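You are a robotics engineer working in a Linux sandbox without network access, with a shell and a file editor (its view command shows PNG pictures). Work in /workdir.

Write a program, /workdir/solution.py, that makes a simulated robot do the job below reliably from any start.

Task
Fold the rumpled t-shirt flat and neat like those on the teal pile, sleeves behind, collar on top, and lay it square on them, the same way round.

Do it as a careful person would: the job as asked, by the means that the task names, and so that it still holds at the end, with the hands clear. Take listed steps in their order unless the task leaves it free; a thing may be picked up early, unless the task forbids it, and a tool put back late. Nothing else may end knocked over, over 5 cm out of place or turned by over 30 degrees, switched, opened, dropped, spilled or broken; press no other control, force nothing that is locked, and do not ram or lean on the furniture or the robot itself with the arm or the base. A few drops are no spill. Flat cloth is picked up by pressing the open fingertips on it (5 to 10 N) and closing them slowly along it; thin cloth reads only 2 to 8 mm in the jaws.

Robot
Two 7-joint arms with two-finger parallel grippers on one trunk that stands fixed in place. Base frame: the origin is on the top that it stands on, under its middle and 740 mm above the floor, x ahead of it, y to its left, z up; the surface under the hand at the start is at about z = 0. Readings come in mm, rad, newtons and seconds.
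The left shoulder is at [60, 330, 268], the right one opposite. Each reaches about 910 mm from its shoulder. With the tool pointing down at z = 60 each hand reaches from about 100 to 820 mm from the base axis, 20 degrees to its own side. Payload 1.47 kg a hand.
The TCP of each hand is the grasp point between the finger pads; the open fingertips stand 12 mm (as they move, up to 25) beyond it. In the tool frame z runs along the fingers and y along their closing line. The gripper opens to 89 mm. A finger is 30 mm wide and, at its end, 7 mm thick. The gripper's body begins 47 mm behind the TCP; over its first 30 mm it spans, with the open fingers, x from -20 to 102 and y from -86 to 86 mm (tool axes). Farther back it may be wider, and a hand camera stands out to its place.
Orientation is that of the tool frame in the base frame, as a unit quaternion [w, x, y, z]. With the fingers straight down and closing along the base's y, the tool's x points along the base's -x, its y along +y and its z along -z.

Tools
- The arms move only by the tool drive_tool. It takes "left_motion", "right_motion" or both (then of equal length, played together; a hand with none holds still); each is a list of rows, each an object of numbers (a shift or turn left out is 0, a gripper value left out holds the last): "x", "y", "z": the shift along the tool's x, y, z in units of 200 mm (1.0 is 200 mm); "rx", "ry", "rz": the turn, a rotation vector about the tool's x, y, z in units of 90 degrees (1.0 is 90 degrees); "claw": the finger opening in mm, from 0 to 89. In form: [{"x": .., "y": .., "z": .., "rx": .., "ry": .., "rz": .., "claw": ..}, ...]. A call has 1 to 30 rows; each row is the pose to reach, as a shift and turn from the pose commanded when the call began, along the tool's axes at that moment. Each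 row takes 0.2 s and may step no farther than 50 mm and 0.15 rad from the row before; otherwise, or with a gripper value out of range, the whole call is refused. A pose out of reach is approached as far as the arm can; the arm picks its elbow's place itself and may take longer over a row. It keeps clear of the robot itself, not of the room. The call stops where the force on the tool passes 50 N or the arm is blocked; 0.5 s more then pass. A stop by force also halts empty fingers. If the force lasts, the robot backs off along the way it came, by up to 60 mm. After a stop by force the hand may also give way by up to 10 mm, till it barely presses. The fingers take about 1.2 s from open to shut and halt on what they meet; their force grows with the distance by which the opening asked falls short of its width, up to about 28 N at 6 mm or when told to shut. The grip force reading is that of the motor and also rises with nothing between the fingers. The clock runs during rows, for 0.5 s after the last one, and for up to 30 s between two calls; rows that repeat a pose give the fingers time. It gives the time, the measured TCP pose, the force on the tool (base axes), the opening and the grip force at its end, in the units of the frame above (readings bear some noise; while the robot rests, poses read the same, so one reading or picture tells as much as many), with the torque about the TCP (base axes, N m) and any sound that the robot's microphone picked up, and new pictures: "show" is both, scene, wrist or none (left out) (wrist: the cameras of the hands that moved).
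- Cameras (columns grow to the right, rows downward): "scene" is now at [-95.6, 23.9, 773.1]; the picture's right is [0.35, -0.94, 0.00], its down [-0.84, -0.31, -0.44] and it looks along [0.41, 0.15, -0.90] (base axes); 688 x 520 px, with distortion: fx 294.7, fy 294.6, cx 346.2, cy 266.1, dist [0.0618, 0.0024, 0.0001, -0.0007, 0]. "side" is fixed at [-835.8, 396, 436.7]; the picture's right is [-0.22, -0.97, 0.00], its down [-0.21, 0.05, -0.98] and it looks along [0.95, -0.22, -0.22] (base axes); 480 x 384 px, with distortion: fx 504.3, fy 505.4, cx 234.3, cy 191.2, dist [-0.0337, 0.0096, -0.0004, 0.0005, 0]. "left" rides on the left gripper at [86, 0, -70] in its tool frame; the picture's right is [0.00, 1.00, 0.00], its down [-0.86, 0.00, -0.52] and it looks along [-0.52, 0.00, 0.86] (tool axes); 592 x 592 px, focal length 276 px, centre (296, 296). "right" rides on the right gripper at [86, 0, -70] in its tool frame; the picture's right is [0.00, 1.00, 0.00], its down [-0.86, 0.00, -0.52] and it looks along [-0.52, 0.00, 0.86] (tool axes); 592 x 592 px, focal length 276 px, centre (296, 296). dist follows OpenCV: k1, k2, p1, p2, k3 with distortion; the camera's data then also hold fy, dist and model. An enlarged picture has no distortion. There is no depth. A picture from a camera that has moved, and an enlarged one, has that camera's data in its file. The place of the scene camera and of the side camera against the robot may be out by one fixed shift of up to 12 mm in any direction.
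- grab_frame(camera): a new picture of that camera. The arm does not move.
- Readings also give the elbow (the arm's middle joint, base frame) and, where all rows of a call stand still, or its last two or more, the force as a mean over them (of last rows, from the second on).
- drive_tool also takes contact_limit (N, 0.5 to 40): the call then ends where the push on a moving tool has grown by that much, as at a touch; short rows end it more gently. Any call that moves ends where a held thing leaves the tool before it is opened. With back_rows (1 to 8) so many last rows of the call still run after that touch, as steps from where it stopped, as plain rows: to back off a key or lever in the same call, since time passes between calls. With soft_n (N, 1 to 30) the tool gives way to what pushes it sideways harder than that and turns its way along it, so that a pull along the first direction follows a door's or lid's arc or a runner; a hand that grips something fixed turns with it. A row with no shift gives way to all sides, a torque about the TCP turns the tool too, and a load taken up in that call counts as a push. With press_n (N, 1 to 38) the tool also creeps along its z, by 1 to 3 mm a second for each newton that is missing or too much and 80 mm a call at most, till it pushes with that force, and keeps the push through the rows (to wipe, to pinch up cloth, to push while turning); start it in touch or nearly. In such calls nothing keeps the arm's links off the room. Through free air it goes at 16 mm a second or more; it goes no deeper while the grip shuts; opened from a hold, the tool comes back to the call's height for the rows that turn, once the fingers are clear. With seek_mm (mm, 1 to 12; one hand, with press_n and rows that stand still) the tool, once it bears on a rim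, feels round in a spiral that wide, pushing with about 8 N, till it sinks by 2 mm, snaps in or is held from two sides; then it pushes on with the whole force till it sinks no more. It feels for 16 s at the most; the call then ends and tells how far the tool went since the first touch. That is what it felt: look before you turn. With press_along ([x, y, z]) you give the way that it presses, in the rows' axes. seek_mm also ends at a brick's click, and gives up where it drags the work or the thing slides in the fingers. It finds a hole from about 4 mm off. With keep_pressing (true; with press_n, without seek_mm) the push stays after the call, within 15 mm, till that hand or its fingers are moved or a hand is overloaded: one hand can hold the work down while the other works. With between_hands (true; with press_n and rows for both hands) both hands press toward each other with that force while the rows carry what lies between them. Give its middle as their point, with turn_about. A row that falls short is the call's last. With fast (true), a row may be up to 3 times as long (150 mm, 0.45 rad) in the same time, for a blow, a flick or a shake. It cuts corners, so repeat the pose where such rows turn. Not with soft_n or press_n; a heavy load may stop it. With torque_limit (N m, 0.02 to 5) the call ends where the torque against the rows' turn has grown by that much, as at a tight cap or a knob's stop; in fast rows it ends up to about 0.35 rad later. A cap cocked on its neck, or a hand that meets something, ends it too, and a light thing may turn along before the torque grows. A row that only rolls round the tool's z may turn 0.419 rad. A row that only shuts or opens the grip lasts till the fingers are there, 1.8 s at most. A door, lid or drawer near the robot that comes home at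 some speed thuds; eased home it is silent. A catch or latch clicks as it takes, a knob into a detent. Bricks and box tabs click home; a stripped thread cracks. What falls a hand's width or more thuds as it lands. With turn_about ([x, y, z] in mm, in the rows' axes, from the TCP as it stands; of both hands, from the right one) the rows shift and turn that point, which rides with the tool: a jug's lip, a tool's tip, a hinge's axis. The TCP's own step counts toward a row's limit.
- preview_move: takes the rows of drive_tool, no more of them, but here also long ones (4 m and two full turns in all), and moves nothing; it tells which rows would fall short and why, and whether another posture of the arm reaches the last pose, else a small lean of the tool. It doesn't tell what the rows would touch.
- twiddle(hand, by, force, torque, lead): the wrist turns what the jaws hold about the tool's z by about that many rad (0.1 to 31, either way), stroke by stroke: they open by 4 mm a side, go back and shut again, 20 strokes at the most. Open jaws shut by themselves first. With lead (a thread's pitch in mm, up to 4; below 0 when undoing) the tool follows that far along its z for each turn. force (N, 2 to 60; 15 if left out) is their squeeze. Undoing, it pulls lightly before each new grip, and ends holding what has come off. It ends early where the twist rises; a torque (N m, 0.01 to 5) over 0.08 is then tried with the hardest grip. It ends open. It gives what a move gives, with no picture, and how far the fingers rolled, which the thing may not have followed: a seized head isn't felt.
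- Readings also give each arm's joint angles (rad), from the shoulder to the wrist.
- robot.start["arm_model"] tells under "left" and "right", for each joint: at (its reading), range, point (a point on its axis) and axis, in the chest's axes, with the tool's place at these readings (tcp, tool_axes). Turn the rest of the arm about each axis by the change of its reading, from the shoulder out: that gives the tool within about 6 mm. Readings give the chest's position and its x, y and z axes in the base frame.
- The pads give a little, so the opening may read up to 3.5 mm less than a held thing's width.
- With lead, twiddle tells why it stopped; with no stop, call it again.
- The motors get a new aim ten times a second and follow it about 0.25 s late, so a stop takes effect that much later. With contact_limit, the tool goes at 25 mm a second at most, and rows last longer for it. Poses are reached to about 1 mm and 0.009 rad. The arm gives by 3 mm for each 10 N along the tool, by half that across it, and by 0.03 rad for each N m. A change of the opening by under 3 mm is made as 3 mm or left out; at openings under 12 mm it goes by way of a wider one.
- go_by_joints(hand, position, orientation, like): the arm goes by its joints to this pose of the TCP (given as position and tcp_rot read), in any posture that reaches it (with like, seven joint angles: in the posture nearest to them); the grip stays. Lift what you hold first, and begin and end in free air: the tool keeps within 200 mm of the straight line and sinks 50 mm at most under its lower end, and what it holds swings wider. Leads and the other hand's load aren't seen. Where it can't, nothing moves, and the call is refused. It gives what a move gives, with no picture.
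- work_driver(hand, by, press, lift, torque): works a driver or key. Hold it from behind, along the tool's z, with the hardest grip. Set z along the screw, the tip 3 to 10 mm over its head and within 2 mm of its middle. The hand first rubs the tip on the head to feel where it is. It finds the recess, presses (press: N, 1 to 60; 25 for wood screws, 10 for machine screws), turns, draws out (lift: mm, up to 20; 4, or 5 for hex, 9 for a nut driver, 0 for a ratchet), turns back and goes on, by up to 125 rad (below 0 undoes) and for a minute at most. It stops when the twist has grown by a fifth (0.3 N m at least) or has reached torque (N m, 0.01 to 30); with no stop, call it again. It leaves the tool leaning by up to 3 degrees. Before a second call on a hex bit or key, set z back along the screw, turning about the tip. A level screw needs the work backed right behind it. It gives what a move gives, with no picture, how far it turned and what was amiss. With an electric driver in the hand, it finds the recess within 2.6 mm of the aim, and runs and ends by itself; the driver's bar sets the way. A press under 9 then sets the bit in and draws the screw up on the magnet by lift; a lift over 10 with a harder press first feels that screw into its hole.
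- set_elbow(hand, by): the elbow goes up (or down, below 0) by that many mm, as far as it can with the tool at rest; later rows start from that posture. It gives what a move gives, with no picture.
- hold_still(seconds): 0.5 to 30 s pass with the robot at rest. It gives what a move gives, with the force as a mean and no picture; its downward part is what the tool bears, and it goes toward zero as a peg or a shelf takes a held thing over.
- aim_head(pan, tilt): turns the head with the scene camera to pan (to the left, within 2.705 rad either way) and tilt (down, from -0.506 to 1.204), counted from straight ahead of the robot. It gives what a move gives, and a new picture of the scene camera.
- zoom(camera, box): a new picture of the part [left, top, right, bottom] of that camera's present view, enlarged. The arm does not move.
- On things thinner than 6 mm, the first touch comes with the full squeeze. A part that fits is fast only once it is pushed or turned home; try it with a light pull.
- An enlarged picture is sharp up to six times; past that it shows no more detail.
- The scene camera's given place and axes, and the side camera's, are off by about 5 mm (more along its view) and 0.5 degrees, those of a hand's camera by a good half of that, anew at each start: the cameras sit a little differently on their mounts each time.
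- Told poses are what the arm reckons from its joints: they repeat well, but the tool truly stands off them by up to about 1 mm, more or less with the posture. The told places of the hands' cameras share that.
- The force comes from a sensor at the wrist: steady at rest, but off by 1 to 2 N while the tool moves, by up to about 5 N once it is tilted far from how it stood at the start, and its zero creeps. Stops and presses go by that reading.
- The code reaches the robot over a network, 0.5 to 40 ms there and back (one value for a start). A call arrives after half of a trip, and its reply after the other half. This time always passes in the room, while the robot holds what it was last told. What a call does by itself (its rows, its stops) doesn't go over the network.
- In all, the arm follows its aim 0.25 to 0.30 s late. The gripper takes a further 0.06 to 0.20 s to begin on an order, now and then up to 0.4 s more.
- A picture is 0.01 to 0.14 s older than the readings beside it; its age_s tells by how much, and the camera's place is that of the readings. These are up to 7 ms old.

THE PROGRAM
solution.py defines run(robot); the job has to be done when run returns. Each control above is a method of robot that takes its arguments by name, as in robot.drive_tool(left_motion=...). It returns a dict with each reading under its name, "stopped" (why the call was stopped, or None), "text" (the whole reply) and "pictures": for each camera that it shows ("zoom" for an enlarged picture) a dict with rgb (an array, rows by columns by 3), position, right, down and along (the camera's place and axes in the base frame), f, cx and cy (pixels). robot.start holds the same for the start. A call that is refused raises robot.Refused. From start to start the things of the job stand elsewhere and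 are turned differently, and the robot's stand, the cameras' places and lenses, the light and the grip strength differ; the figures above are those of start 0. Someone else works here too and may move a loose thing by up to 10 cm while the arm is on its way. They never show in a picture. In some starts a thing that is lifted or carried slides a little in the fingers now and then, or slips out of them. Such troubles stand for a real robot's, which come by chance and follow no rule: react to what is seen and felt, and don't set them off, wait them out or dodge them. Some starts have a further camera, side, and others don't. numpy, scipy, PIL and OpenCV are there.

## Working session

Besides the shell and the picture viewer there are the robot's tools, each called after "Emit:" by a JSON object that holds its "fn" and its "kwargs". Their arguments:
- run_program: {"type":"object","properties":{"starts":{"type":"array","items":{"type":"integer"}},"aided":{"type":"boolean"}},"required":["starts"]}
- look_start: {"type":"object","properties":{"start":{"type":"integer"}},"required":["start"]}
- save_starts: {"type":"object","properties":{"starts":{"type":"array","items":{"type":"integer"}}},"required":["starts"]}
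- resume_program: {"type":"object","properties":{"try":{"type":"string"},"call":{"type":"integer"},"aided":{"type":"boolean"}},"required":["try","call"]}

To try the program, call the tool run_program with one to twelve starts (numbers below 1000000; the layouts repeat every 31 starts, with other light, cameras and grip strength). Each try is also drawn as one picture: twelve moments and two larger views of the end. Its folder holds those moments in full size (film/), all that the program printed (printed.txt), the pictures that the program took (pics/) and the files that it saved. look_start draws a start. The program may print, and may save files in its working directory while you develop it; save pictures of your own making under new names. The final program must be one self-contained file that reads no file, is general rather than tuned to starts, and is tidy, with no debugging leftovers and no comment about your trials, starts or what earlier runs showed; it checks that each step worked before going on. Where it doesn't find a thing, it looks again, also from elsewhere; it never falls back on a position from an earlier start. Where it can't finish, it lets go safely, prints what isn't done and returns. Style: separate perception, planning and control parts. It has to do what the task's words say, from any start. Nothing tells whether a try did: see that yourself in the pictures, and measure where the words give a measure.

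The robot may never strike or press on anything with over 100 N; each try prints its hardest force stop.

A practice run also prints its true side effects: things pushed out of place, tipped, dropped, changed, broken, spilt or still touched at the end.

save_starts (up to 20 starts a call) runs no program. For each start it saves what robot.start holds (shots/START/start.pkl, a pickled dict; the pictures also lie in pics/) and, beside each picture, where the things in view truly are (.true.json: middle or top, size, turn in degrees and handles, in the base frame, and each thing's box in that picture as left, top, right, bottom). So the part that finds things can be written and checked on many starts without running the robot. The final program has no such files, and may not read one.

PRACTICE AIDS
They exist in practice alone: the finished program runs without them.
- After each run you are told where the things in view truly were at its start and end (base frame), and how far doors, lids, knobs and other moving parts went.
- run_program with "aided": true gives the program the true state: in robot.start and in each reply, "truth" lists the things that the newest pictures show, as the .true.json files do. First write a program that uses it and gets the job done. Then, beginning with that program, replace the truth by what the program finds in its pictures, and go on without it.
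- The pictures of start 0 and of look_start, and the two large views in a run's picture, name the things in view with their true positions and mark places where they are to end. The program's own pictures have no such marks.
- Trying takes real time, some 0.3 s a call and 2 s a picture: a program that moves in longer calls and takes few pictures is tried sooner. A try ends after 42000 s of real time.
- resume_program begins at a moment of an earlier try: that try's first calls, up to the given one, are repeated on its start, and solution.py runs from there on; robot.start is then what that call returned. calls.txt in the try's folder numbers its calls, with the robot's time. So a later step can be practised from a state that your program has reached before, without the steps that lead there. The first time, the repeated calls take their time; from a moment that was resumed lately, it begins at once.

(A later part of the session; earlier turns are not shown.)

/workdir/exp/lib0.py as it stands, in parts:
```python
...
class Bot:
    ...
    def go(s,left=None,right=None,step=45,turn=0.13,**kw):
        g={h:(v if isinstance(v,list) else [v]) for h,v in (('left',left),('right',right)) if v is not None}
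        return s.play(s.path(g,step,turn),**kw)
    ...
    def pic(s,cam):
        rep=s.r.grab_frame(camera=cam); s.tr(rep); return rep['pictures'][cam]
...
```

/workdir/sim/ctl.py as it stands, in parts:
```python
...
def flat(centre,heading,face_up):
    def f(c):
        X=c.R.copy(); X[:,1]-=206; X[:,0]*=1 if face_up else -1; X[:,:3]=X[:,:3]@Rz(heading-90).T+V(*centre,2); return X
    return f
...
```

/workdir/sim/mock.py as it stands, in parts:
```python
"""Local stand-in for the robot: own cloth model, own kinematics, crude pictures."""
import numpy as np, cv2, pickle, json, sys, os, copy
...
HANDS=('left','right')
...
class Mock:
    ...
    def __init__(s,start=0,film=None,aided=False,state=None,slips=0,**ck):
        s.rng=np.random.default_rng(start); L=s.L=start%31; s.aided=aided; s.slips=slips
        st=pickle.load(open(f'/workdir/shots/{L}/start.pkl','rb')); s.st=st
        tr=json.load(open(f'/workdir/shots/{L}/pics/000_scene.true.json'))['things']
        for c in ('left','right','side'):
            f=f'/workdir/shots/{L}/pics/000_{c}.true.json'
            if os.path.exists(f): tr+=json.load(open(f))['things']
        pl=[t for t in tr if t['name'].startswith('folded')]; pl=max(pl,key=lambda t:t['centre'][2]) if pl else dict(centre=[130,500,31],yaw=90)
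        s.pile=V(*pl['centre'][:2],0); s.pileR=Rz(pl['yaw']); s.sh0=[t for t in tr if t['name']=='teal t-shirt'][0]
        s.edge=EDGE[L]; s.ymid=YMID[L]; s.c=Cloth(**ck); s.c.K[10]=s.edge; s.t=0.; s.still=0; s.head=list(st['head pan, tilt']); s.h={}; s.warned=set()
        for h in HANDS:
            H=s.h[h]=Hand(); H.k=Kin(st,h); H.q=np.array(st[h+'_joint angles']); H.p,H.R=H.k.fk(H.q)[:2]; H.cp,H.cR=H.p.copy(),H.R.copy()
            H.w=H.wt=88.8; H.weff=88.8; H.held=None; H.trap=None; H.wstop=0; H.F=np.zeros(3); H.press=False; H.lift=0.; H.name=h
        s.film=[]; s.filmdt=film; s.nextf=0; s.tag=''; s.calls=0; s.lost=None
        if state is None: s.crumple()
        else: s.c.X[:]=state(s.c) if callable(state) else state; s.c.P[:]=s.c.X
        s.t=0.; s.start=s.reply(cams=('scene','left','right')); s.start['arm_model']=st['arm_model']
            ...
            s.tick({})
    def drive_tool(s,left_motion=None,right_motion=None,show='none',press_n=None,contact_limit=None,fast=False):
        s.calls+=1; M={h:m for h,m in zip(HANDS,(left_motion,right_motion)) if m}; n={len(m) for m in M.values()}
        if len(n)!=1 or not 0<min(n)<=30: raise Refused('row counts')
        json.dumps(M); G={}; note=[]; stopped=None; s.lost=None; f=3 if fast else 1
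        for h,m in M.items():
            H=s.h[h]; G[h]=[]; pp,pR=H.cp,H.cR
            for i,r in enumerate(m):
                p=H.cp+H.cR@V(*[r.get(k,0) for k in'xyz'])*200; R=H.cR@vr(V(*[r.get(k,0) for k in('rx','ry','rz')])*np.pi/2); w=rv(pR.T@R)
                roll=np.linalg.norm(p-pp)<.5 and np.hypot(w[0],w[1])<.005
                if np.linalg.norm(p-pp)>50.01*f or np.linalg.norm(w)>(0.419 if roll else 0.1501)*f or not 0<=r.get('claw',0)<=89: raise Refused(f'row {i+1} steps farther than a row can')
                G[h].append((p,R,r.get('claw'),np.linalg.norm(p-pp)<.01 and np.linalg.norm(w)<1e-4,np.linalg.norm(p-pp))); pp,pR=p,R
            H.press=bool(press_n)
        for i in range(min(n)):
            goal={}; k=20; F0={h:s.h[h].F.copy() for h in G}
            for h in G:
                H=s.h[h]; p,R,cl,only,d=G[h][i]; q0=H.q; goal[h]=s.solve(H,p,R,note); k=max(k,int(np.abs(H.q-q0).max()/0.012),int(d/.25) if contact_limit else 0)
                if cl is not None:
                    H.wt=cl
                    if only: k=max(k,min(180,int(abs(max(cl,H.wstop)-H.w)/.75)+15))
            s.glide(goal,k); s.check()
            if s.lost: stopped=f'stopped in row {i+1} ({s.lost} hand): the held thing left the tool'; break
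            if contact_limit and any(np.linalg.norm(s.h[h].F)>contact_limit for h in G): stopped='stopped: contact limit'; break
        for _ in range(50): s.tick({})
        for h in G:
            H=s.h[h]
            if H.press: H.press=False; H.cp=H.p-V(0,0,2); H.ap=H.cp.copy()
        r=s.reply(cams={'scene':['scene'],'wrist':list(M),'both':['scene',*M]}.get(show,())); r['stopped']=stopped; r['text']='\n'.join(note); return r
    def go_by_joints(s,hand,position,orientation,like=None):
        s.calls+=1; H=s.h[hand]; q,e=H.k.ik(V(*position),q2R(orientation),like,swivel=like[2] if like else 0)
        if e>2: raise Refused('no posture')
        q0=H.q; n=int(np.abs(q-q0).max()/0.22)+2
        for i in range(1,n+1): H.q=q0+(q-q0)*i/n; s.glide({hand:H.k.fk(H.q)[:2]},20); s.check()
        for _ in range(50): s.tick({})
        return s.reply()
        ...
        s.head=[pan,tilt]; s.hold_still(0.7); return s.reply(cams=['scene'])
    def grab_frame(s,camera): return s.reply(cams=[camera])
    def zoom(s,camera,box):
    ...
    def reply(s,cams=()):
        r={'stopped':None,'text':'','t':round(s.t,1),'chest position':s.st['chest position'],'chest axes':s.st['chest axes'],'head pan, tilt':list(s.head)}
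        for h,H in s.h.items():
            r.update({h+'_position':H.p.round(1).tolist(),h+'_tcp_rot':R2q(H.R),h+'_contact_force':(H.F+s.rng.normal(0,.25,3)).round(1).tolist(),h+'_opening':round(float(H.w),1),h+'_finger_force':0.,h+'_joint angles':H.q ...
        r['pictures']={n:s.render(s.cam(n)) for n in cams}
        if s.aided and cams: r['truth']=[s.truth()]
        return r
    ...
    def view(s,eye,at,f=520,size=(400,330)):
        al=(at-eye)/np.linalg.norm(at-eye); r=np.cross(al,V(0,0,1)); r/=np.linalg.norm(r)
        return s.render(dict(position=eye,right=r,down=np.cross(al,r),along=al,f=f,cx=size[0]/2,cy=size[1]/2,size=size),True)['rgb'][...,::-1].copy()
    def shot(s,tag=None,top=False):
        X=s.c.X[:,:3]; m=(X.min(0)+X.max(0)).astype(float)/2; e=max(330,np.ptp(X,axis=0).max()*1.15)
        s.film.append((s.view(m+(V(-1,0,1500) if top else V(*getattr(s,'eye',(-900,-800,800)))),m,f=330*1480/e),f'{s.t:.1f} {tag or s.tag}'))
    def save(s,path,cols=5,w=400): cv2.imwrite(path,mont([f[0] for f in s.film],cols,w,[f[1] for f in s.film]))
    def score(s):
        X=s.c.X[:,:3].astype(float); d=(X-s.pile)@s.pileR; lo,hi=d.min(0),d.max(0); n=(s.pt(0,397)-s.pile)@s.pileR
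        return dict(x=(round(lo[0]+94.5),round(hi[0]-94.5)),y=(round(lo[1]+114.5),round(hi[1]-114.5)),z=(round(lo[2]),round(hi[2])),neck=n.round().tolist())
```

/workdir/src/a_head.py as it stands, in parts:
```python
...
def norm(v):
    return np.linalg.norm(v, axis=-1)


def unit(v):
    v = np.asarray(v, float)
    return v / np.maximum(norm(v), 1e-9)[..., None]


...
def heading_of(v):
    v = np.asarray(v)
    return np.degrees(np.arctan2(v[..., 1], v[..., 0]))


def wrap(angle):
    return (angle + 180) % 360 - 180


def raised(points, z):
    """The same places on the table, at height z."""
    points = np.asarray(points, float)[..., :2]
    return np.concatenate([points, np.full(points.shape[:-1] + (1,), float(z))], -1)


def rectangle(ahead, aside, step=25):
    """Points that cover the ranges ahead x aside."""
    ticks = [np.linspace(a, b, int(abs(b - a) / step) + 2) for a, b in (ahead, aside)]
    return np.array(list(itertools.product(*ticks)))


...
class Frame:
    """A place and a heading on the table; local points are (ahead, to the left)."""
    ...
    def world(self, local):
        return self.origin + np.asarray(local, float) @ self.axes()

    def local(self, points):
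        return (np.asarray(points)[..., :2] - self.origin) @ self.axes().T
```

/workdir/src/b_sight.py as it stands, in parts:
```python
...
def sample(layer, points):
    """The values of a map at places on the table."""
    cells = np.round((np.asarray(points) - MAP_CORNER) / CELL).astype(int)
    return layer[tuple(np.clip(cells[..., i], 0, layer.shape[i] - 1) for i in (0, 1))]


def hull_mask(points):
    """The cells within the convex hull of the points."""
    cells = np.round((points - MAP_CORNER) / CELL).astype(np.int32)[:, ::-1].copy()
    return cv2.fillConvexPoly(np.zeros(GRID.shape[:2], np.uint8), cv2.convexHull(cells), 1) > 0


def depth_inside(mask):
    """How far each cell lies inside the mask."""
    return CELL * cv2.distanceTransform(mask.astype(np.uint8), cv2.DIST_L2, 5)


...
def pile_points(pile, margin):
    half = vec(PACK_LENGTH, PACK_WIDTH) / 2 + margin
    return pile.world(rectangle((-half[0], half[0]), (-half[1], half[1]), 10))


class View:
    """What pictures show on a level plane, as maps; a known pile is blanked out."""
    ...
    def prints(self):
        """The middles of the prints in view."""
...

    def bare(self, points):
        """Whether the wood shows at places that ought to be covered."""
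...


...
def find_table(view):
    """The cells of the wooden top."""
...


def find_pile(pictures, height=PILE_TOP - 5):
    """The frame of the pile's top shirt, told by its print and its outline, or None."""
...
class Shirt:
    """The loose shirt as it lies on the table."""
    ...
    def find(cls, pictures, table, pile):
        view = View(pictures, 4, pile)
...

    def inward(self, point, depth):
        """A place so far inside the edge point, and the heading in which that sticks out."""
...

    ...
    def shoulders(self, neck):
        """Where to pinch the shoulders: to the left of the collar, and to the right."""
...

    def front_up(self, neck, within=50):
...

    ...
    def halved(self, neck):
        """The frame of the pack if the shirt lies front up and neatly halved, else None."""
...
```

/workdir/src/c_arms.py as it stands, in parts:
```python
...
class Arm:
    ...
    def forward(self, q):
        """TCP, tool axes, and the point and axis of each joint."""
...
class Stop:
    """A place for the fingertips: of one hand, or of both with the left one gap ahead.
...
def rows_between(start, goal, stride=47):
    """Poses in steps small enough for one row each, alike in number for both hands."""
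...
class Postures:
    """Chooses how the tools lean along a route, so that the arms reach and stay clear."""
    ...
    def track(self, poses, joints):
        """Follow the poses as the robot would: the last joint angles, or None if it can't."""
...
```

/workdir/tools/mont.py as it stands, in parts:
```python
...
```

```bash
cd /workdir; cat > src/d_errands.py <<'E'
# ============================================================= planning: the errands

UPRIGHT = dict(roll=(0, 0, 0), pitch=(-30, 0, 30))
LEVEL = (-15, 0, 15)
LOOK_HEIGHT = 385
SITES_TRIED = 16

# Zigzags as (offset from the pack's middle, height of the fingertips).  Cloth that is
# lowered as fast as it is moved sideways lies down where it touches, and turns where
# the hands turn.
HALVING = [(110, 385), (100, 370), (-125, 190), (72, 12)]
STACKING = [(100, 385), (75, 360), (-108, 185), (0, 105), (100, 8)]
SIDE_PINCHES = (60, -78)    # along the pack
SIDE_LINE = 95              # across it


@dataclass
class Errand:
    """Pinch the cloth, carry it and lay it down.

    A landing is a list of stops: it starts with the cloth hanging, and its last two
    take the opened hands away.  If widest is set, the cloth is first drawn taut.
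    """
    name: str
    hands: tuple
    pinch: Stop
    opening: float
    landings: callable
    widest: float = 0
    landing: list = None
    plan: Plan = None


def stop_at(frame, across, height, gap=0, **lean):
    return Stop(raised(frame.world((0, across)), height), frame.heading, gap, **lean)


def uncrossed(heading):
    """A heading from the right hand to the left, counted so that a turn never crosses the arms."""
    return 90 + wrap(heading - 90)


def pair_pinches(places):
    """The ways to pinch two places at once: (stop, index of the left hand's place)."""
    ways = [(uncrossed(heading_of(places[i] - places[1 - i])), i) for i in (0, 1)]
    return [(Stop(raised(places.mean(0), 0), heading, norm(places[0] - places[1]), **UPRIGHT), i)
            for heading, i in sorted(ways, key=lambda way: abs(way[0] - 90)) if abs(heading - 90) < 140]


def zigzag(frame, sense, base, gap, path, pitch):
    """A landing along a path that counts to the frame's left (sense 1) or right (-1)."""
    *turns, (end, low) = path
    trailing = tuple(sorted(-sense * roll for roll in (15, 33, 45)))
    return [stop_at(frame, sense * across, base + height, gap, pitch=pitch) for across, height in turns] + [
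        stop_at(frame, sense * end, base + low, gap, roll=trailing, pitch=pitch),
        stop_at(frame, sense * (end + 30), base + low + 50, gap, roll=trailing, pitch=pitch),
        stop_at(frame, sense * end, base + 180, max(gap, 260))]


class Planner:
    """Finds places on the table for each errand, and routes there that the arms can go."""

    def __init__(self, postures, table, pile):
        self.postures, self.pile = postures, pile
        free = table & ~hull_mask(pile_points(pile, 15))
        feet = [(arm.shoulder, 70) for arm in postures.arms.values()] + [(ball, 50) for ball in MAST[-3:]]
        for centre, radius in feet:
            free &= norm(GRID - centre[:2]) > radius
        self.room = depth_inside(free)
        self.sides = [(hand, side) for hand in HANDS for side in (1, -1)
                      if postures.plan(self.stacking(hand, side), HANDS, postures.rest)]

    def sites(self, footprint, headings, forward=330):
        """Frames in which the footprint lies on the free table, the handiest first."""
        centres, found, tried = rectangle((200, 520), (-520, 520), 20), [], []
        for heading in headings:
            spots = centres[:, None] + Frame(vec(0, 0), heading).world(footprint)
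            room = sample(self.room, spots).min(1)
            cost = (np.abs(centres - (forward, 0)) @ (0.7, 1) + 2 * abs(abs(heading) - 90)
                    - 4 * np.minimum(room, 30))
            found += [(c, Frame(centre, heading)) for c, centre in zip(cost[room > 0], centres[room > 0])]
        for _, site in sorted(found, key=lambda f: f[0]):
            if all(site.heading != t.heading or norm(site.origin - t.origin) > 45 for t in tried):
                tried.append(site)
                yield site

    def settle(self, errand):
        """The errand with the first landing that can be planned, or None."""
        pinch, rest = errand.pinch, self.postures.rest
        above = replace(pinch, centre=pinch.centre + (0, 0, 170), gap=pinch.gap and max(pinch.gap, 240))
        pick = [above] + [replace(pinch, centre=pinch.centre + (0, 0, z)) for z in (70, 15)]
        if not self.postures.plan(pick, errand.hands, rest):
            return None
        for landing in itertools.islice(errand.landings(max(pinch.gap, 0.92 * errand.widest)), SITES_TRIED):
            hover = replace(landing[0], gap=pinch.gap)
            lift = replace(hover, centre=raised(pinch.centre, min(hover.centre[2], 330)), heading=pinch.heading)
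            plan = self.postures.plan(pick + [lift, hover] + landing, errand.hands, rest)
            if plan:
                return replace(errand, landing=landing, plan=plan)
        return None

    def resettle(self, errand, here, joints, landings):
        """The errand planned anew from a stop where the cloth is held, or None."""
        for landing in itertools.islice(landings, 2 * SITES_TRIED):
            plan = self.postures.plan([here] + landing, errand.hands, joints, errand.plan.flips)
            if plan:
                return replace(errand, landing=landing, plan=plan)
        return None

    # ------------------------------------------------------------------- landings

    def trails(self, heading):
        """Landings that lay cloth which hangs from one hand out in a line."""
        for site in self.sites(rectangle((-230, 240), (-80, 80)), (90, -90)):
            turned = heading + (site.heading - heading + 90) % 180 - 90
            yield [Stop(raised(site.world((along, 0)), height), turned)
                   for along, height in ((-295, 545), (225, 25), (225, 80), (225, 180))]

    def spreads(self, gap, hang):
        """Landings that lay the cloth's hanging edge down first and draw the rest toward the robot."""
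        def landings(depth):
            low = max(hang - 1.1 * depth, 40)
            path = [(-depth / 2, hang), (depth / 2, low), (depth / 2, 25), (depth / 2, 80), (depth / 2, 180)]
            footprint = rectangle((-235, 235), (-depth / 2 - 5, depth / 2 + 30))
            for site in self.sites(footprint, (90, 75, 105), 360):
                yield [stop_at(site, across, height, gap) for across, height in path]
        return itertools.chain(itertools.islice(landings(290), 4), itertools.islice(landings(245), 6),
                               landings(205))

    def halvings(self, gap, sense):
        """Landings that halve the shirt where it can be taken on to the pile."""
        body, sleeves = rectangle((-170, 170), (-120, 120)), rectangle((-255, 255), (-70, 70))
        for site in itertools.islice(self.sites(np.r_[body, sleeves], (90, 75, 105, 60, 120)), 40):
            landing = zigzag(site, sense, 0, gap, HALVING, (-30, 0, 30))
            if (self.postures.plan(landing, HANDS, self.postures.rest)
                    and self.stack(Frame(site.origin, site.heading + 90 * sense))):
                yield landing

    def stacking(self, collar_hand, side):
        """The landing on the pile for a pack held at its left (side 1) or right (-1)."""
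        ahead = SIDE[collar_hand]
        frame = Frame(self.pile.world((np.mean(SIDE_PINCHES), 0)), uncrossed(self.pile.heading + 90 - 90 * ahead))
        return zigzag(frame, side * ahead, PILE_TOP, np.ptp(SIDE_PINCHES), STACKING, LEVEL)

    # -------------------------------------------------------------------- errands

    def draw_out(self, place, heading, height=0):
        """Hang the shirt from one point and lay it out in a line."""
        for hand in sorted(HANDS, key=lambda h: -SIDE[h] * place[1]):
            for turn in (0, 45, -45, 90):
                pinch = Stop(raised(place, height), heading + turn, **UPRIGHT)
                errand = self.settle(Errand("draw out", (hand,), pinch, 50, lambda _, h=pinch.heading: self.trails(h)))
                if errand:
                    return errand
        return None

    def spread(self, name, places, hang, widest):
        """Hold the shirt taut by two points and lay its lower part out flat."""
        return first_of(self.settle(Errand(name, HANDS, pinch, 45, lambda gap: self.spreads(gap, hang), widest))
                        for pinch, _ in pair_pinches(places))

    def halve(self, shoulders, front_up):
        """Hold the shirt by its shoulders and lay it down front up, the lower half underneath."""
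        def landings(left_place):
            return lambda gap: self.halvings(gap, -1 if (left_place == 0) == front_up else 1)
        return first_of(self.settle(Errand("halve", HANDS, pinch, 40, landings(left_place)))
                        for pinch, left_place in pair_pinches(shoulders))

    def stack(self, pack):
        """Hold the halved shirt along one side and lay it on the pile with both sides under."""
        for hand, side in self.sides:
            pinch = Stop(raised(pack.world((np.mean(SIDE_PINCHES), side * SIDE_LINE)), 0),
                         uncrossed(pack.heading + 90 - 90 * SIDE[hand]), np.ptp(SIDE_PINCHES), (0, 0, 0), LEVEL)
            errand = self.settle(Errand("stack", HANDS, pinch, 45, lambda _: [self.stacking(hand, side)]))
            if errand:
                return errand
        return None


def first_of(candidates):
    return next((c for c in candidates if c is not None), None)


def plan_look(postures, place):
    """A hand and the joint angles of both arms for looking down on a place, or None."""
    for outward, hand, heading in itertools.product(
            (0, 70, 140, 210), sorted(HANDS, key=lambda h: -SIDE[h] * place[1]), (0, 45, -45, 90)):
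        spot = place + outward * unit(place - postures.arms[hand].shoulder[:2])
        spot[0] = min(spot[0], 470)
        plan = postures.plan([Stop(raised(spot, LOOK_HEIGHT), heading, 0, (0, 0, 0), LEVEL)], (hand,), postures.rest)
        if plan:
            return hand, plan.first
    return None


E
cat > src/e_control.py <<'E'
# ========================================================================= control

HOLDING = 0.8       # least opening with cloth in the jaws
STRETCH = 0.9       # newtons for each mm by which taut cloth is stretched


class Mishap(Exception):
    """A step did not go as planned; the next look decides how to go on."""


class Unfinished(Exception):
    """The job can't be completed."""


class Body:
    """Moves the robot and keeps its latest readings."""

    def __init__(self, robot, postures):
        self.robot, self.postures, self.now = robot, postures, dict(robot.start)

    def call(self, tool, **arguments):
        try:
            reply = getattr(self.robot, tool)(**arguments)
        except self.robot.Refused as refusal:
            raise Mishap(f"{tool} was refused: {refusal}") from refusal
        self.now.update(reply)
        return reply

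    def joints(self):
        return {h: np.array(self.now[h + "_joint angles"]) for h in HANDS}

    def pose(self, hand):
        turn = Rotation.from_quat(np.roll(self.now[hand + "_tcp_rot"], -1))
        return np.array(self.now[hand + "_position"]), turn.as_matrix()

    def tip(self, hand):
        tcp, tool = self.pose(hand)
        return tcp + FINGERTIP * tool[:, 2]

    def holds(self, hand):
        return HOLDING < self.now[hand + "_opening"] < 20

    def picture(self, hand):
        return self.call("grab_frame", camera=hand)["pictures"][hand]

    def row(self, hand, pose, claw):
        tcp, tool = self.pose(hand)
        shift = tool.T @ (pose[0] - tcp) / 200
        turn = Rotation.from_matrix(tool.T @ pose[1]).as_rotvec() / (np.pi / 2)
        row = dict(zip(("x", "y", "z", "rx", "ry", "rz"), np.r_[shift, turn].tolist()))
        return row if claw is None else {**row, "claw": claw}

    def drive(self, goals, stride=47, claw=None, **options):
        """Move through the poses; returns why the robot stopped early, if it did."""
        starts = [{h: self.pose(h) for h in goals[0]}] + goals
        rows = [row for a, b in zip(starts, goals) for row in rows_between(a, b, stride)]
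        for i in range(0, len(rows), 30):
            motions = {h + "_motion": [self.row(h, row[h], claw) for row in rows[i:i + 30]] for h in goals[0]}
            stopped = self.call("drive_tool", **motions, **options)["stopped"]
            if stopped:
                return stopped
        return None

    def follow(self, goals, stride=47, claw=None):
        """Move through the poses, and make sure of arriving."""
        stopped = self.drive(goals, stride, claw)
        if stopped or any(norm(self.pose(h)[0] - tcp) > 15 for h, (tcp, _) in goals[-1].items()):
            raise Mishap(stopped or "an arm fell short")

    def shifted(self, shifts):
        return [{h: (self.pose(h)[0] + shift, self.pose(h)[1]) for h, shift in shifts.items()}]

    def grip(self, hands, openings, **options):
        self.call("drive_tool", **{h + "_motion": [{"claw": float(w)} for w in openings] for h in hands}, **options)

    def swing(self, hand, goal):
        """Take an empty hand to a posture, in parts that each stay near a straight line."""
        start = self.joints()[hand]
        parts = int(np.abs(goal - start)[:6].max() / 1.2) + 1
        for q in np.linspace(start, goal, parts + 1)[1:]:
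            tcp, tool = (a[0] for a in self.postures.arms[hand].forward(q[None])[:2])
            stopped = self.call("go_by_joints", hand=hand, position=tcp.tolist(), like=q.tolist(),
                                orientation=np.roll(Rotation.from_matrix(tool).as_quat(), 1).tolist())["stopped"]
            if stopped:
                raise Mishap(stopped)

    def assume(self, joints):
        """Take both empty hands to these postures."""
        swings = self.postures.swings(self.joints(), joints)
        if swings is None:
            raise Mishap("the arms have no clear way")
        for hand, goal in swings:
            self.swing(hand, goal)

    def pinch(self, hands, opening):
        """Press the fingertips on the cloth and close them slowly along it."""
        self.grip(hands, [opening] * 7 + list(opening * vec(0.75, 0.5, 0.25, 0)), press_n=7)
        self.check_hold(hands)

    def check_hold(self, hands):
        if not all(self.holds(h) for h in hands):
            raise Mishap("a hand has no cloth")

    def tauten(self, widest):
        """Move the hands apart till the cloth pulls, then ease it; returns their gap."""
        line = self.tip("left") - self.tip("right")
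        if widest > norm(line):
            self.drive(self.shifted({h: SIDE[h] * unit(line) * (widest - norm(line)) / 2 for h in HANDS}),
                       4.5, contact_limit=3)
        pull = np.mean([-SIDE[h] * unit(line) @ self.now[h + "_contact_force"] for h in HANDS])
        if pull > 1.5:
            self.follow(self.shifted({h: -SIDE[h] * unit(line) * (pull / STRETCH + 4) / 2 for h in HANDS}))
        return norm(self.tip("left") - self.tip("right"))

    def let_go(self):
        """Open the hands that are shut, low over the table if they can get there, and raise them."""
        hands = [h for h in HANDS if self.now[h + "_opening"] < 20]
        for height in (100, 200):
            down = self.shifted({h: vec(0, 0, min(height - self.tip(h)[2], 0)) for h in hands})
            if any(self.holds(h) for h in hands) and self.postures.track(down, self.joints()):
                self.drive(down)
                break
        if hands:
            self.grip(hands, [50])
        up = {h: vec(0, 0, 170 - self.tip(h)[2]) for h in HANDS if self.tip(h)[2] < 160}
        if up:
            self.drive(self.shifted(up))


# ========================================================================= the job

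ROUNDS = 24
NECK_MISFIT, HEM_MISFIT = 5.5, 6.5


class Job:
    """Looks, chooses the errand that brings the shirt nearest to done, and runs it."""

    def __init__(self, robot):
        self.postures = Postures(robot.start)
        self.body = Body(robot, self.postures)
        self.table = self.planner = self.place = None
        self.last, self.tries = None, 0

    def look(self, place):
        """A picture from above a place."""
        found = plan_look(self.postures, np.array(place[:2], float))
        if found is None:
            raise Mishap("there is no pose to look from")
        hand, joints = found
        self.body.assume(joints)
        if self.body.now[hand + "_opening"] < 80:
            self.body.grip([hand], [89])
        return self.body.picture(hand)

    def sweep(self):
        """Pictures of the table from more and more places."""
        for place in rectangle((340, 340), (330, -330), 700)[:2]:
            yield self.look(place)
        for place in ((300, 0), (260, 560), (260, -560), (450, 200), (450, -200)):
            if self.table is None or sample(self.table, place):
                yield self.look(place)

    def survey(self):
        """Find the table and the pile."""
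        pictures = []
        for picture in self.sweep():
            pictures.append(picture)
            if len(pictures) > 1:
                self.table = find_table(View(pictures, 0))
                pile = first_of(find_pile([p]) for p in pictures[::-1])
                if pile and self.table is not None and self.measure_pile(pile.origin):
                    return
        raise Unfinished("the pile was not found")

    def measure_pile(self, place):
        """Take the pile's place from straight above; returns whether it was found."""
        pile = find_pile([self.look(place)])
        if pile and norm(pile.origin - place) > 40:
            pile = find_pile([self.look(pile.origin)])
        if pile:
            self.planner = Planner(self.postures, self.table, pile)
        return pile is not None

    def find_shirt(self):
        """The loose shirt seen from above, or None if it is not on the table."""
        def spot(pictures):
            if View(pictures, PILE_TOP - 5).bare(pile_points(self.planner.pile, -25)):
                self.survey()
            return Shirt.find(pictures, self.table, self.planner.pile)

        first = [] if self.place is None else [self.look(self.place)]
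        for picture in itertools.chain(first, self.sweep()):
            shirt = spot([picture])
            if shirt:
                off_centre = norm(shirt.middle - picture["position"][:2]) > 150
                return spot([self.look(shirt.middle)]) if off_centre or shirt.outline.seen.mean() < 0.9 else shirt
        return None

    def options(self, shirt):
        """The errands that would help, best first; None for those that can't be planned."""
        if shirt is None:
            pile = self.planner.pile
            yield self.planner.draw_out(pile.world((55, 50)), pile.heading, PILE_TOP + 15)
            return
        neck, misfit = shirt.neck()
        if misfit < NECK_MISFIT:
            pack = shirt.halved(neck)
            if pack and self.measure_pile(self.planner.pile.origin):
                yield self.planner.stack(pack)
            yield self.planner.halve(shirt.shoulders(neck), shirt.front_up(neck))
        corners, misfit = shirt.hem()
        if misfit < HEM_MISFIT and self.last != "turn over":
            yield self.planner.spread("turn over", corners, BODY_LENGTH + 5, BODY_WIDTH - 30)
        ends = np.array([shirt.inward(end, 18)[0] for end in shirt.ends()])
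        if self.last == "draw out" and norm(ends[0] - ends[1]) > 270:
            yield self.planner.spread("spread", ends, 325, SLEEVE_SPAN)
        tips = shirt.tips()
        for k in range(len(tips)):
            yield self.planner.draw_out(*shirt.inward(tips[(k + self.tries % 2) % len(tips)], 18))

    def carry_out(self, errand, shirt):
        body, hands = self.body, errand.hands
        above, near, down, lift, hover = errand.plan.legs[:5]
        body.assume(errand.plan.first)
        if shirt and View([body.picture(h) for h in hands], 4).bare(shirt.core):
            raise Mishap("the shirt has been moved")
        body.follow(above + near + down, 40, errand.opening)
        body.pinch(hands, errand.opening)
        body.follow(lift + hover)
        body.check_hold(hands)
        if errand.widest:
            gap = body.tauten(errand.widest)
            body.check_hold(hands)
            errand = self.planner.resettle(errand, replace(errand.landing[0], gap=gap), body.joints(),
                                           errand.landings(gap))
            if errand is None:
                raise Mishap("there is no way to lay the shirt down")
        self.place = np.mean([stop.centre[:2] for stop in errand.landing[:3]], 0)
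        *lay, withdraw, rise = errand.plan.legs[-len(errand.landing):]
        for leg in lay:
            body.follow(leg, 28 if errand.name in ("halve", "stack") else 40)
            body.check_hold(hands)
        body.grip(hands, [28 if errand.name == "stack" else 40])
        body.follow(withdraw + rise, 30)

    def advance(self):
        """Do one errand; returns whether the job is done after it."""
        if self.planner is None:
            self.survey()
        shirt = self.find_shirt()
        errand = first_of(self.options(shirt))
        if errand is None:
            raise Unfinished("no way was found to take hold of the shirt")
        self.tries += self.last in ("spread", "turn over") and errand.name == "draw out"
        self.last = None
        self.carry_out(errand, shirt)
        self.last = errand.name
        if errand.name != "stack":
            return False
        faults = stack_faults([self.look(self.planner.pile.origin)], self.planner.pile)
        if faults:
            print("The shirt has to be folded again:", " and ".join(faults))
        return not faults

    def finish(self):
        for _ in range(ROUNDS):
            try:
                if self.advance():
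                    return
            except Mishap as mishap:
                print("Trying again:", mishap)
                self.body.let_go()
        raise Unfinished("the shirt would not come out neat")


def run(robot):
    job = Job(robot)
    try:
        job.finish()
        print("The shirt lies folded on the pile.")
    except (Unfinished, Mishap) as reason:
        print("The shirt is not folded on the pile:", reason)
E
cat > dev/overlay.py <<'E'


# ---- development overlay
import os, pickle, time
DEV = dict(t0=time.time(), n=0, truth=None, hook=None, cheat=False)
try:
    START = int(os.path.basename(os.getcwd()).split('start')[1].split('_')[0])
except Exception:
    START = -1
_print = print
def print(*a):
    _print(f"[{DEV.get('t', 0):.0f}s/{time.time() - DEV['t0']:.0f}]", *a, flush=True)
    if START >= 0:
        with open('log.txt', 'a') as f: _print(f"[{DEV.get('t', 0):.0f}s/{time.time() - DEV['t0']:.0f}]", *a, file=f)
def keep(tag, pic, **more):
    DEV['n'] += 1
    if START >= 0 or DEV.get('dir'):
        name = f"{DEV.get('dir', '.')}/{DEV['n']:03d}_{tag.replace(' ', '')}"
        cv2.imwrite(name + '.png', pic['rgb'][..., ::-1])
        pickle.dump(dict(pic={k: v for k, v in pic.items() if k != 'rgb'}, truth=DEV['truth'], **more), open(name + '.pkl', 'wb'))
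_call = Body.call
def call(self, tool, **k):
    r = _call(self, tool, **k); DEV['t'] = r.get('t', DEV.get('t', 0))
    if r.get('truth'): DEV['truth'] = r['truth']
    if r.get('stopped'): print('   stopped:', r['stopped'])
    for line in r.get('text', '').split('\n'):
        if any(w in line for w in ('reach', 'sound', 'slid', 'thud')): print('   !', line[:200])
    return r
Body.call = call
def state(b, tag):
    print('  ', tag, *[f"{h[0]}: {b.tip(h).round()} o={b.now[h + '_opening']} F={b.now[h + '_contact_force']}" for h in HANDS])
def true_shirt():
    return next((t for t in DEV['truth'] or [] if t['name'] == 'teal t-shirt'), None)
def scene(job, tag, at):
    b = job.body
    if DEV['hook']: return DEV['hook'](tag)
    d = np.array(at, float) - (-100, 0, 780); pan, tilt = np.arctan2(d[1], d[0] + 60), min(1.2, np.arctan2(-d[2], norm(d[:2])))
    if abs(pan - b.now['head pan, tilt'][0]) + abs(tilt - b.now['head pan, tilt'][1]) > 0.35: b.call('aim_head', pan=float(pan), tilt=float(tilt))
    b.call('grab_frame', camera='scene')
    keep(tag + '_scene', b.call('zoom', camera='scene', box=[140, 105, 548, 415])['pictures']['zoom'])
    t = true_shirt()
    if t: print('      truth', {k: t[k] for k in ('own_corners', 'neck', 'top_z')})
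_look = Job.look
def look(self, place):
    p = _look(self, place); pile = self.planner and self.planner.pile
    keep('look', p, pile=pile and (pile.origin, pile.heading)); return p
Job.look = look
_mp = Job.measure_pile
def measure_pile(self, place):
    r = _mp(self, place)
    print('pile', r and (self.planner.pile.origin.round(1), round(self.planner.pile.heading, 1), self.planner.sides), [(t['centre'], t['yaw'] + 90) for t in DEV['truth'] or [] if t['name'].startswith('folded')])
    return r
Job.measure_pile = measure_pile
_options = Job.options
def options(self, shirt):
    if shirt:
        n, m = shirt.neck(); c, hm = shirt.hem(); e = shirt.ends(); t = true_shirt()
        print(f"shirt at {shirt.middle.round()} area {len(shirt.cells) * 4 / 100:.0f} seen {shirt.outline.seen.mean():.2f} len {norm(e[0] - e[1]):.0f} neck {n.origin.round()} {n.heading:.0f} fit {m:.1f} up {shirt.front_up(n)} prints {[n.local(p).round().tolist() for p in shirt.view.prints()]} hem {c.round().tolist()} fit {hm:.1f}")
        if t: print('      truth', {k: t[k] for k in ('own_corners', 'neck', 'top_z')})
        if t and DEV['cheat']:
            global NECK_MISFIT, HEM_MISFIT
            C = np.array(t['own_corners'])[:2, :2]
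            NECK_MISFIT = 9 if norm(n.origin - t['neck'][:2]) < 25 else 0
            HEM_MISFIT = 11 if min(norm(c - C).max(), norm(c[::-1] - C).max()) < 60 else 0
    for e in _options(self, shirt):
        if e is None: print('   an option has no plan')
        yield e
Job.options = options
_co = Job.carry_out
def carry_out(self, e, shirt):
    print('ERRAND', e.name, e.hands, 'pinch', e.pinch.centre.round(), round(e.pinch.heading), round(e.pinch.gap), 'landing', e.landing[0].centre.round(), e.landing[-3].centre.round(), round(e.landing[0].heading), e.plan.flips)
    DEV.update(job=self, errand=e, legs=0)
    _co(self, e, shirt)
Job.carry_out = carry_out
_pinch = Body.pinch
def pinch(self, hands, opening):
    try: _pinch(self, hands, opening)
    finally:
        state(self, 'pinched'); DEV['legs'] = 1
        if DEV['hook']: DEV['hook']('pinched')
        elif DEV['errand'].name in ('halve', 'stack'):
            for h in hands: keep('pinched_' + h, self.picture(h))
Body.pinch = pinch
_ch = Body.check_hold
def check_hold(self, hands):
    if DEV['legs']:
        DEV['legs'] += 1; e = DEV['errand']; state(self, 'held')
        if DEV['hook'] or e.name in ('halve', 'stack') or DEV['legs'] == (3 if e.widest else 2):
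            scene(DEV['job'], e.name, raised(e.landing[0].centre, 170))
            if e.name == 'stack' and not DEV['hook']: keep('held', self.picture(hands[0]))
    _ch(self, hands)
Body.check_hold = check_hold
_sf = stack_faults
def stack_faults(pictures, pile):
    r = _sf(pictures, pile); t = true_shirt(); print('STACKED', r, t)
    if t: print('   local corners', pile.local(np.array(t.get('corners', [[0, 0]]))).round().tolist(), 'neck', pile.local(np.array(t['neck'])).round())
    return r
E
cat > build.sh <<'E'
#!/bin/bash
# build.sh out [overlay files...]
out=$1; shift; cd /workdir; cat src/*.py "$@" > $out
E
chmod +x build.sh; python - <<'E'
s=open('/workdir/src/e_control.py').read()
s=s.replace("for place in rectangle((340, 340), (330, -330), 700)[:2]:","for place in ((340, 330), (340, -330)):")
open('/workdir/src/e_control.py','w').write(s)
E
cat > dev/runmock.py <<'E'
import sys,os,time,subprocess,traceback; os.environ['OMP_NUM_THREADS']='1'; sys.path[:0]=['/workdir/sim']
from mock import *; import ctl
def load(extra=()):
    import types,glob
    m=types.ModuleType('prog'); sys.modules['prog']=m
    src=''.join(open(f).read() for f in sorted(glob.glob('/workdir/src/*.py'))+list(extra))
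    open(f'/tmp/prog{os.getpid()}.py','w').write(src); exec(compile(src,f'/tmp/prog{os.getpid()}.py','exec'),m.__dict__); return m
if __name__=='__main__':
    start=int(sys.argv[1]); kw=eval('dict('+(sys.argv[2] if len(sys.argv)>2 else '')+')')
    P=load(['/workdir/dev/overlay.py']); P.ROUNDS=kw.pop('rounds',8); P.DEV['cheat']=kw.pop('cheat',False)
    P.PILE_OUTLINE=[(99,0),(103,30),(114,56),(100,94),(-114,94),(-114,0)]; P.NECK_OUTLINE=[(0,0),(4,30),(15,56),(-17,146)]; P.NECK_TO_PRINT=133
    m=Mock(start,aided=True,**{'lg':13,**kw}); m.check=lambda:None; d=f'/tmp/mock{start}'; os.system(f'rm -rf {d}; mkdir {d}'); P.DEV['dir']=d; P.DEV['hook']=lambda tag:m.shot(tag)
    _l=P.Job.options
    def options(self,shirt): m.shot('look',True); return _l(self,shirt)
    P.Job.options=options
    try: P.run(m)
    except BaseException: traceback.print_exc()
    m.shot('end',True); print(m.score()); m.save(f'/workdir/view/m{start}.png',8,250)
E
export OMP_NUM_THREADS=1; timeout 560 python dev/runmock.py 25 "rounds=6,cheat=True" > /tmp/m25.log 2>&1 & timeout 560 python dev/runmock.py 7 "rounds=6,cheat=True" > /tmp/m7.log 2>&1; wait; cut -c1-260 /tmp/m25.log /tmp/m7.log
```

```text
[11s/5] pile (array([268.1, 210.8]), np.float64(-149.7), [('left', 1), ('right', 1)]) []
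[15s/6] shirt at [ 330. -121.] area 322 seen 1.00 len 256 neck [277. -80.] 161 fit 7.6 up False prints [] hem [[276.0, -215.0], [321.0, -23.0]] fit 10.5
[15s/6]       truth {'own_corners': [[278.0, -20.0, 2.0], [309.0, -202.0, 7.0], [315.0, -226.0, 2.0], [328.0, -230.0, 2.0]], 'neck': [375.0, -129.0, 2.0], 'top_z': 60}
[15s/7] ERRAND turn over ('left', 'right') pinch [ 298. -119.    0.] 77 198 landing [ 435. -206.  417.] [ 190. -206.   25.] 90 {'left': 0, 'right': 1}
[25s/10]    pinched l: [321. -23.   3.] o=8.5 F=[0.1, -0.1, 6.6] r: [ 276. -216.    3.] o=6.8 F=[-0.5, 0.2, 7.0]
[28s/13]    held l: [ 435. -107.  415.] o=8.5 F=[0.1, -0.0, 0.0] r: [ 435. -305.  415.] o=6.8 F=[0.1, 0.2, -0.0]
[31s/14]    held l: [435. -58. 415.] o=8.5 F=[0.3, -0.1, 0.1] r: [ 435. -353.  415.] o=6.8 F=[-0.3, -0.0, -0.0]
[32s/15]    held l: [435. -59. 417.] o=8.5 F=[-0.4, 0.1, 0.5] r: [ 435. -354.  417.] o=6.8 F=[-0.1, -0.1, -0.1]
[35s/17]    held l: [190. -59. 148.] o=8.5 F=[0.3, -0.5, -0.2] r: [ 191. -354.  148.] o=6.8 F=[-0.2, -0.0, -0.2]
[36s/18]    held l: [190. -58.  25.] o=8.5 F=[-0.0, -0.1, -0.1] r: [ 190. -354.   25.] o=6.8 F=[-0.1, 0.3, 0.2]
[49s/20] shirt at [ 241. -218.] area 561 seen 1.00 len 377 neck [ 274. -291.] -38 fit 5.0 up False prints [] hem [[165.0, -375.0], [155.0, -75.0]] fit 5.6
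[49s/20]       truth {'own_corners': [[145.0, -69.0, 2.0], [237.0, -343.0, 16.0], [207.0, -357.0, 2.0], [358.0, -105.0, 2.0]], 'neck': [273.0, -296.0, 2.0], 'top_z': 33}
[49s/20]    an option has no plan
[49s/21] ERRAND draw out ('left',) pinch [ 156. -379.    0.] -155 0 landing [332. 109. 545.] [ 332. -411.   25.] -90 {'left': 1}
[49s/21] Trying again: the arms have no clear way
[49s/22] shirt at [ 241. -218.] area 561 seen 1.00 len 376 neck [ 274. -292.] -38 fit 5.0 up False prints [] hem [[165.0, -374.0], [155.0, -75.0]] fit 5.6
[49s/22]       truth {'own_corners': [[145.0, -69.0, 2.0], [237.0, -343.0, 16.0], [207.0, -357.0, 2.0], [358.0, -105.0, 2.0]], 'neck': [273.0, -296.0, 2.0], 'top_z': 33}
[49s/22]    an option has no plan
[49s/24] ERRAND draw out ('right',) pinch [ 209. -368.    0.] -49 0 landing [332.  50. 545.] [ 332. -470.   25.] -90 {'right': 1}
[56s/25]    pinched l: [380. 400. 385.] o=40.0 F=[0.1, 0.4, 0.4] r: [ 209. -368.   10.] o=8.5 F=[0.1, -0.5, 7.5]
[60s/28]    held l: [380. 400. 385.] o=40.0 F=[-0.1, 0.2, 0.3] r: [332.  50. 543.] o=8.5 F=[0.0, 0.1, 0.4]
[61s/28]    held l: [380. 400. 385.] o=40.0 F=[-0.4, 0.4, -0.0] r: [332.  50. 545.] o=8.5 F=[-0.1, -0.1, -0.2]
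[66s/31]    held l: [380. 400. 385.] o=40.0 F=[-0.3, 0.3, 0.3] r: [ 332. -470.   25.] o=8.5 F=[0.0, 0.1, -0.5]
[73s/33] shirt at [ 342. -263.] area 648 seen 1.00 len 472 neck [ 391. -386.] -27 fit 5.3 up False prints [] hem [[292.0, -475.0], [265.0, -142.0]] fit 5.1
[73s/33]       truth {'own_corners': [[331.0, -26.0, 2.0], [352.0, -269.0, 2.0], [336.0, -465.0, 6.0], [338.0, -124.0, 2.0]], 'neck': [397.0, -376.0, 3.0], 'top_z': 30}
[73s/39]    an option has no plan
[73s/40] ERRAND spread ('left', 'right') pinch [ 307. -263.    0.] 85 437 landing [ 435. -206.  325.] [ 190. -206.   25.] 90 {'left': 0, 'right': 0}
[84s/43]    pinched l: [327. -45.   3.] o=3.8 F=[-0.2, 0.5, 6.5] r: [ 286. -481.    3.] o=6.1 F=[-0.3, -0.6, 7.1]
[87s/45]    held l: [435.  12. 323.] o=3.8 F=[-0.5, -0.2, -0.3] r: [ 435. -425.  323.] o=6.1 F=[0.4, -0.2, 0.3]
[88s/45]    stopped: stopped: contact limit
[89s/45]    held l: [435.  16. 323.] o=3.8 F=[0.1, 0.3, 0.3] r: [ 436. -428.  323.] o=6.1 F=[-0.0, -0.0, 0.0]
[90s/46]    held l: [435.  16. 325.] o=3.8 F=[0.0, 0.0, -0.1] r: [ 435. -428.  325.] o=6.1 F=[-0.6, -0.2, -0.2]
[93s/48]    held l: [191.  16.  56.] o=3.8 F=[0.4, -0.0, 0.2] r: [ 191. -428.   56.] o=6.1 F=[-0.2, -0.1, -0.0]
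[94s/48]    held l: [190.  16.  25.] o=3.8 F=[-0.1, -0.2, 0.3] r: [ 190. -428.   25.] o=6.1 F=[-0.2, -0.1, -0.4]
[104s/50] shirt at [ 269. -207.] area 686 seen 1.00 len 485 neck [ 153. -146.] 178 fit 6.8 up False prints [] hem [[174.0, -429.0], [166.0, -109.0]] fit 5.9
[104s/50]       truth {'own_corners': [[176.0, 36.0, 2.0], [373.0, -195.0, 8.0], [235.0, -401.0, 5.0], [393.0, -128.0, 2.0]], 'neck': [244.0, -356.0, 2.0], 'top_z': 37}
[104s/53] ERRAND draw out ('right',) pinch [ 166. -434.    0.] -114 0 landing [ 332. -560.  545.] [332. -40.  25.] -90 {'right': 1}
[111s/56]    pinched l: [380. 400. 385.] o=40.0 F=[0.1, -0.3, 0.1] r: [ 166. -434.   10.] o=5.6 F=[0.3, 0.3, 6.8]
[115s/58]    held l: [380. 400. 385.] o=40.0 F=[-0.2, 0.2, 0.7] r: [ 332. -560.  543.] o=5.6 F=[0.1, 0.1, -0.5]
[116s/59]    held l: [380. 400. 385.] o=40.0 F=[-0.4, -0.3, -0.2] r: [ 332. -560.  545.] o=5.6 F=[0.1, -0.4, 0.6]
[121s/61]    held l: [380. 400. 385.] o=40.0 F=[0.3, 0.3, 0.6] r: [332. -40.  25.] o=5.6 F=[0.2, -0.3, -0.1]
[127s/63] shirt at [ 325. -220.] area 668 seen 1.00 len 482 neck [ 227. -210.] 168 fit 5.6 up False prints [] hem [[229.0, -279.0], [315.0, -9.0]] fit 6.2
[127s/63]       truth {'own_corners': [[225.0, -450.0, 18.0], [401.0, -281.0, 2.0], [377.0, -41.0, 20.0], [428.0, -378.0, 2.0]], 'neck': [339.0, -134.0, 2.0], 'top_z': 33}
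[127s/65] ERRAND spread ('left', 'right') pinch [ 272. -221.    0.] 78 448 landing [ 435. -206.  325.] [ 190. -206.   25.] 90 {'left': 0, 'right': 0}
[140s/67]    pinched l: [317.  -2.   3.] o=6.9 F=[-0.3, 0.2, 6.9] r: [ 227. -440.    7.] o=3.6 F=[0.5, -0.1, 7.1]
[143s/69]    held l: [435.  18. 323.] o=6.9 F=[0.1, -0.2, 0.5] r: [ 435. -430.  323.] o=3.6 F=[-0.1, -0.3, 0.5]
[144s/70]    stopped: stopped: contact limit
[145s/70]    held l: [435.  20. 323.] o=6.9 F=[0.1, -0.0, -0.0] r: [ 435. -432.  323.] o=3.6 F=[0.1, 0.3, 0.5]
[145s/71]    held l: [435.  20. 325.] o=6.9 F=[-0.3, -0.1, -0.2] r: [ 435. -432.  325.] o=3.6 F=[0.2, 0.1, 0.0]
[148s/73]    held l: [191.  19.  56.] o=6.9 F=[-0.3, 0.3, -0.2] r: [ 191. -432.   56.] o=3.6 F=[-0.4, -0.3, 0.5]
[149s/73]    held l: [190.  20.  25.] o=6.9 F=[-0.3, -0.0, -0.0] r: [ 190. -432.   25.] o=3.6 F=[0.4, -0.4, -0.1]
[152s/75] The shirt is not folded on the pile: the shirt would not come out neat
{'x': (-439, -191), 'y': (211, 301), 'z': (2, 33), 'neck': [-218.0, 148.0, 2.0]}
[11s/7] pile (array([ 268.9, -237.2]), np.float64(19.2), [('left', 1), ('right', 1)]) []
[17s/9] shirt at [202. 121.] area 333 seen 1.00 len 244 neck [235. 202.] 92 fit 8.1 up False prints [] hem [[121.0, 159.0], [280.0, 198.0]] fit 10.4
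[17s/9]       truth {'own_corners': [[283.0, 171.0, 2.0], [192.0, 104.0, 2.0], [155.0, 119.0, 2.0], [217.0, 180.0, 2.0]], 'neck': [208.0, 166.0, 45.0], 'top_z': 54}
[17s/9] ERRAND draw out ('left',) pinch [291. 200.   0.] 65 0 landing [ 332. -128.  545.] [332. 392.  25.] 90 {'left': 0}
[24s/11]    pinched l: [291. 200.   3.] o=6.1 F=[-0.3, -0.5, 6.6] r: [ 380. -400.  385.] o=88.8 F=[0.3, 0.0, -0.1]
[28s/13]    held l: [ 332. -128.  543.] o=6.1 F=[-0.2, -0.4, 0.1] r: [ 380. -400.  385.] o=88.8 F=[0.5, 0.6, 0.4]
[29s/13]    held l: [ 332. -128.  545.] o=6.1 F=[0.4, -0.0, 0.5] r: [ 380. -400.  385.] o=88.8 F=[-0.1, 0.1, 0.1]
[34s/16]    held l: [332. 392.  25.] o=6.1 F=[0.4, 0.1, -0.0] r: [ 380. -400.  385.] o=88.8 F=[0.1, -0.3, -0.4]
[40s/18] shirt at [324. 184.] area 574 seen 1.00 len 464 neck [270. 291.] 163 fit 3.8 up False prints [] hem [[243.0, 28.0], [287.0, 292.0]] fit 6.4
[40s/18]       truth {'own_corners': [[354.0, 367.0, 2.0], [332.0, 136.0, 2.0], [350.0, -49.0, 2.0], [352.0, 184.0, 2.0]], 'neck': [307.0, 105.0, 3.0], 'top_z': 30}
[40s/19] ERRAND spread ('left', 'right') pinch [335. 183.   0.] 93 429 landing [435. 167. 325.] [190. 167.  25.] 90 {'left': 1, 'right': 0}
[50s/22]    pinched l: [325. 397.   3.] o=5.5 F=[0.4, 0.1, 7.2] r: [345. -31.   3.] o=3.9 F=[-0.2, 0.1, 7.2]
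[53s/23]    held l: [435. 381. 323.] o=5.5 F=[-0.1, 0.1, -0.2] r: [435. -48. 323.] o=3.9 F=[0.0, 0.1, -0.2]
[54s/24]    stopped: stopped: contact limit
[54s/24]    held l: [435. 383. 323.] o=5.5 F=[-0.2, 0.1, -0.1] r: [435. -50. 323.] o=3.9 F=[-0.4, 0.1, -0.3]
[55s/25]    held l: [435. 383. 325.] o=5.5 F=[0.3, 0.3, 0.0] r: [435. -50. 325.] o=3.9 F=[0.2, -0.1, 0.1]
[58s/27]    held l: [191. 383.  56.] o=5.5 F=[-0.2, 0.3, -0.1] r: [191. -50.  56.] o=3.9 F=[-0.4, -0.2, -0.0]
[59s/27]    held l: [190. 383.  25.] o=5.5 F=[0.0, -0.0, -0.1] r: [190. -50.  25.] o=3.9 F=[0.1, -0.0, -0.6]
[77s/33] pile (array([ 268.3, -237.5]), np.float64(19.2), [('left', 1), ('right', 1)]) []
[77s/33] shirt at [256. 181.] area 747 seen 1.00 len 484 neck [303. 119.] -26 fit 5.6 up False prints [] hem [[165.0, -22.0], [148.0, 290.0]] fit 5.7
[77s/33]       truth {'own_corners': [[177.0, 424.0, 2.0], [380.0, 198.0, 2.0], [199.0, -63.0, 2.0], [317.0, 353.0, 2.0]], 'neck': [302.0, 121.0, 2.0], 'top_z': 28}
[77s/39]    an option has no plan
[77s/40] ERRAND draw out ('right',) pinch [195. -45.   0.] -56 0 landing [ 332. -128.  545.] [332. 392.  25.] -90 {'right': 0}
[87s/42]    pinched l: [380. 400. 385.] o=89.0 F=[-0.5, -0.3, 0.1] r: [195. -45.   3.] o=3.6 F=[-0.1, -0.1, 6.9]
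[90s/44]    held l: [380. 400. 385.] o=89.0 F=[-0.4, -0.2, -0.1] r: [ 332. -128.  543.] o=3.6 F=[0.2, 0.1, 0.4]
[91s/45]    held l: [380. 400. 385.] o=89.0 F=[0.2, 0.3, -0.2] r: [ 332. -128.  545.] o=3.6 F=[-0.2, 0.2, -0.3]
[96s/47]    held l: [380. 400. 385.] o=89.0 F=[0.1, 0.4, 0.3] r: [332. 392.  25.] o=3.6 F=[0.2, 0.1, 0.3]
[99s/48] Trying again: the arms have no clear way
[99s/48] Trying again: the arms have no clear way
[99s/48] Trying again: the arms have no clear way
[99s/48] The shirt is not folded on the pile: the shirt would not come out neat
{'x': (-537, -259), 'y': (177, 197), 'z': (2, 29), 'neck': [-434.0, 189.0, 16.0]}
```

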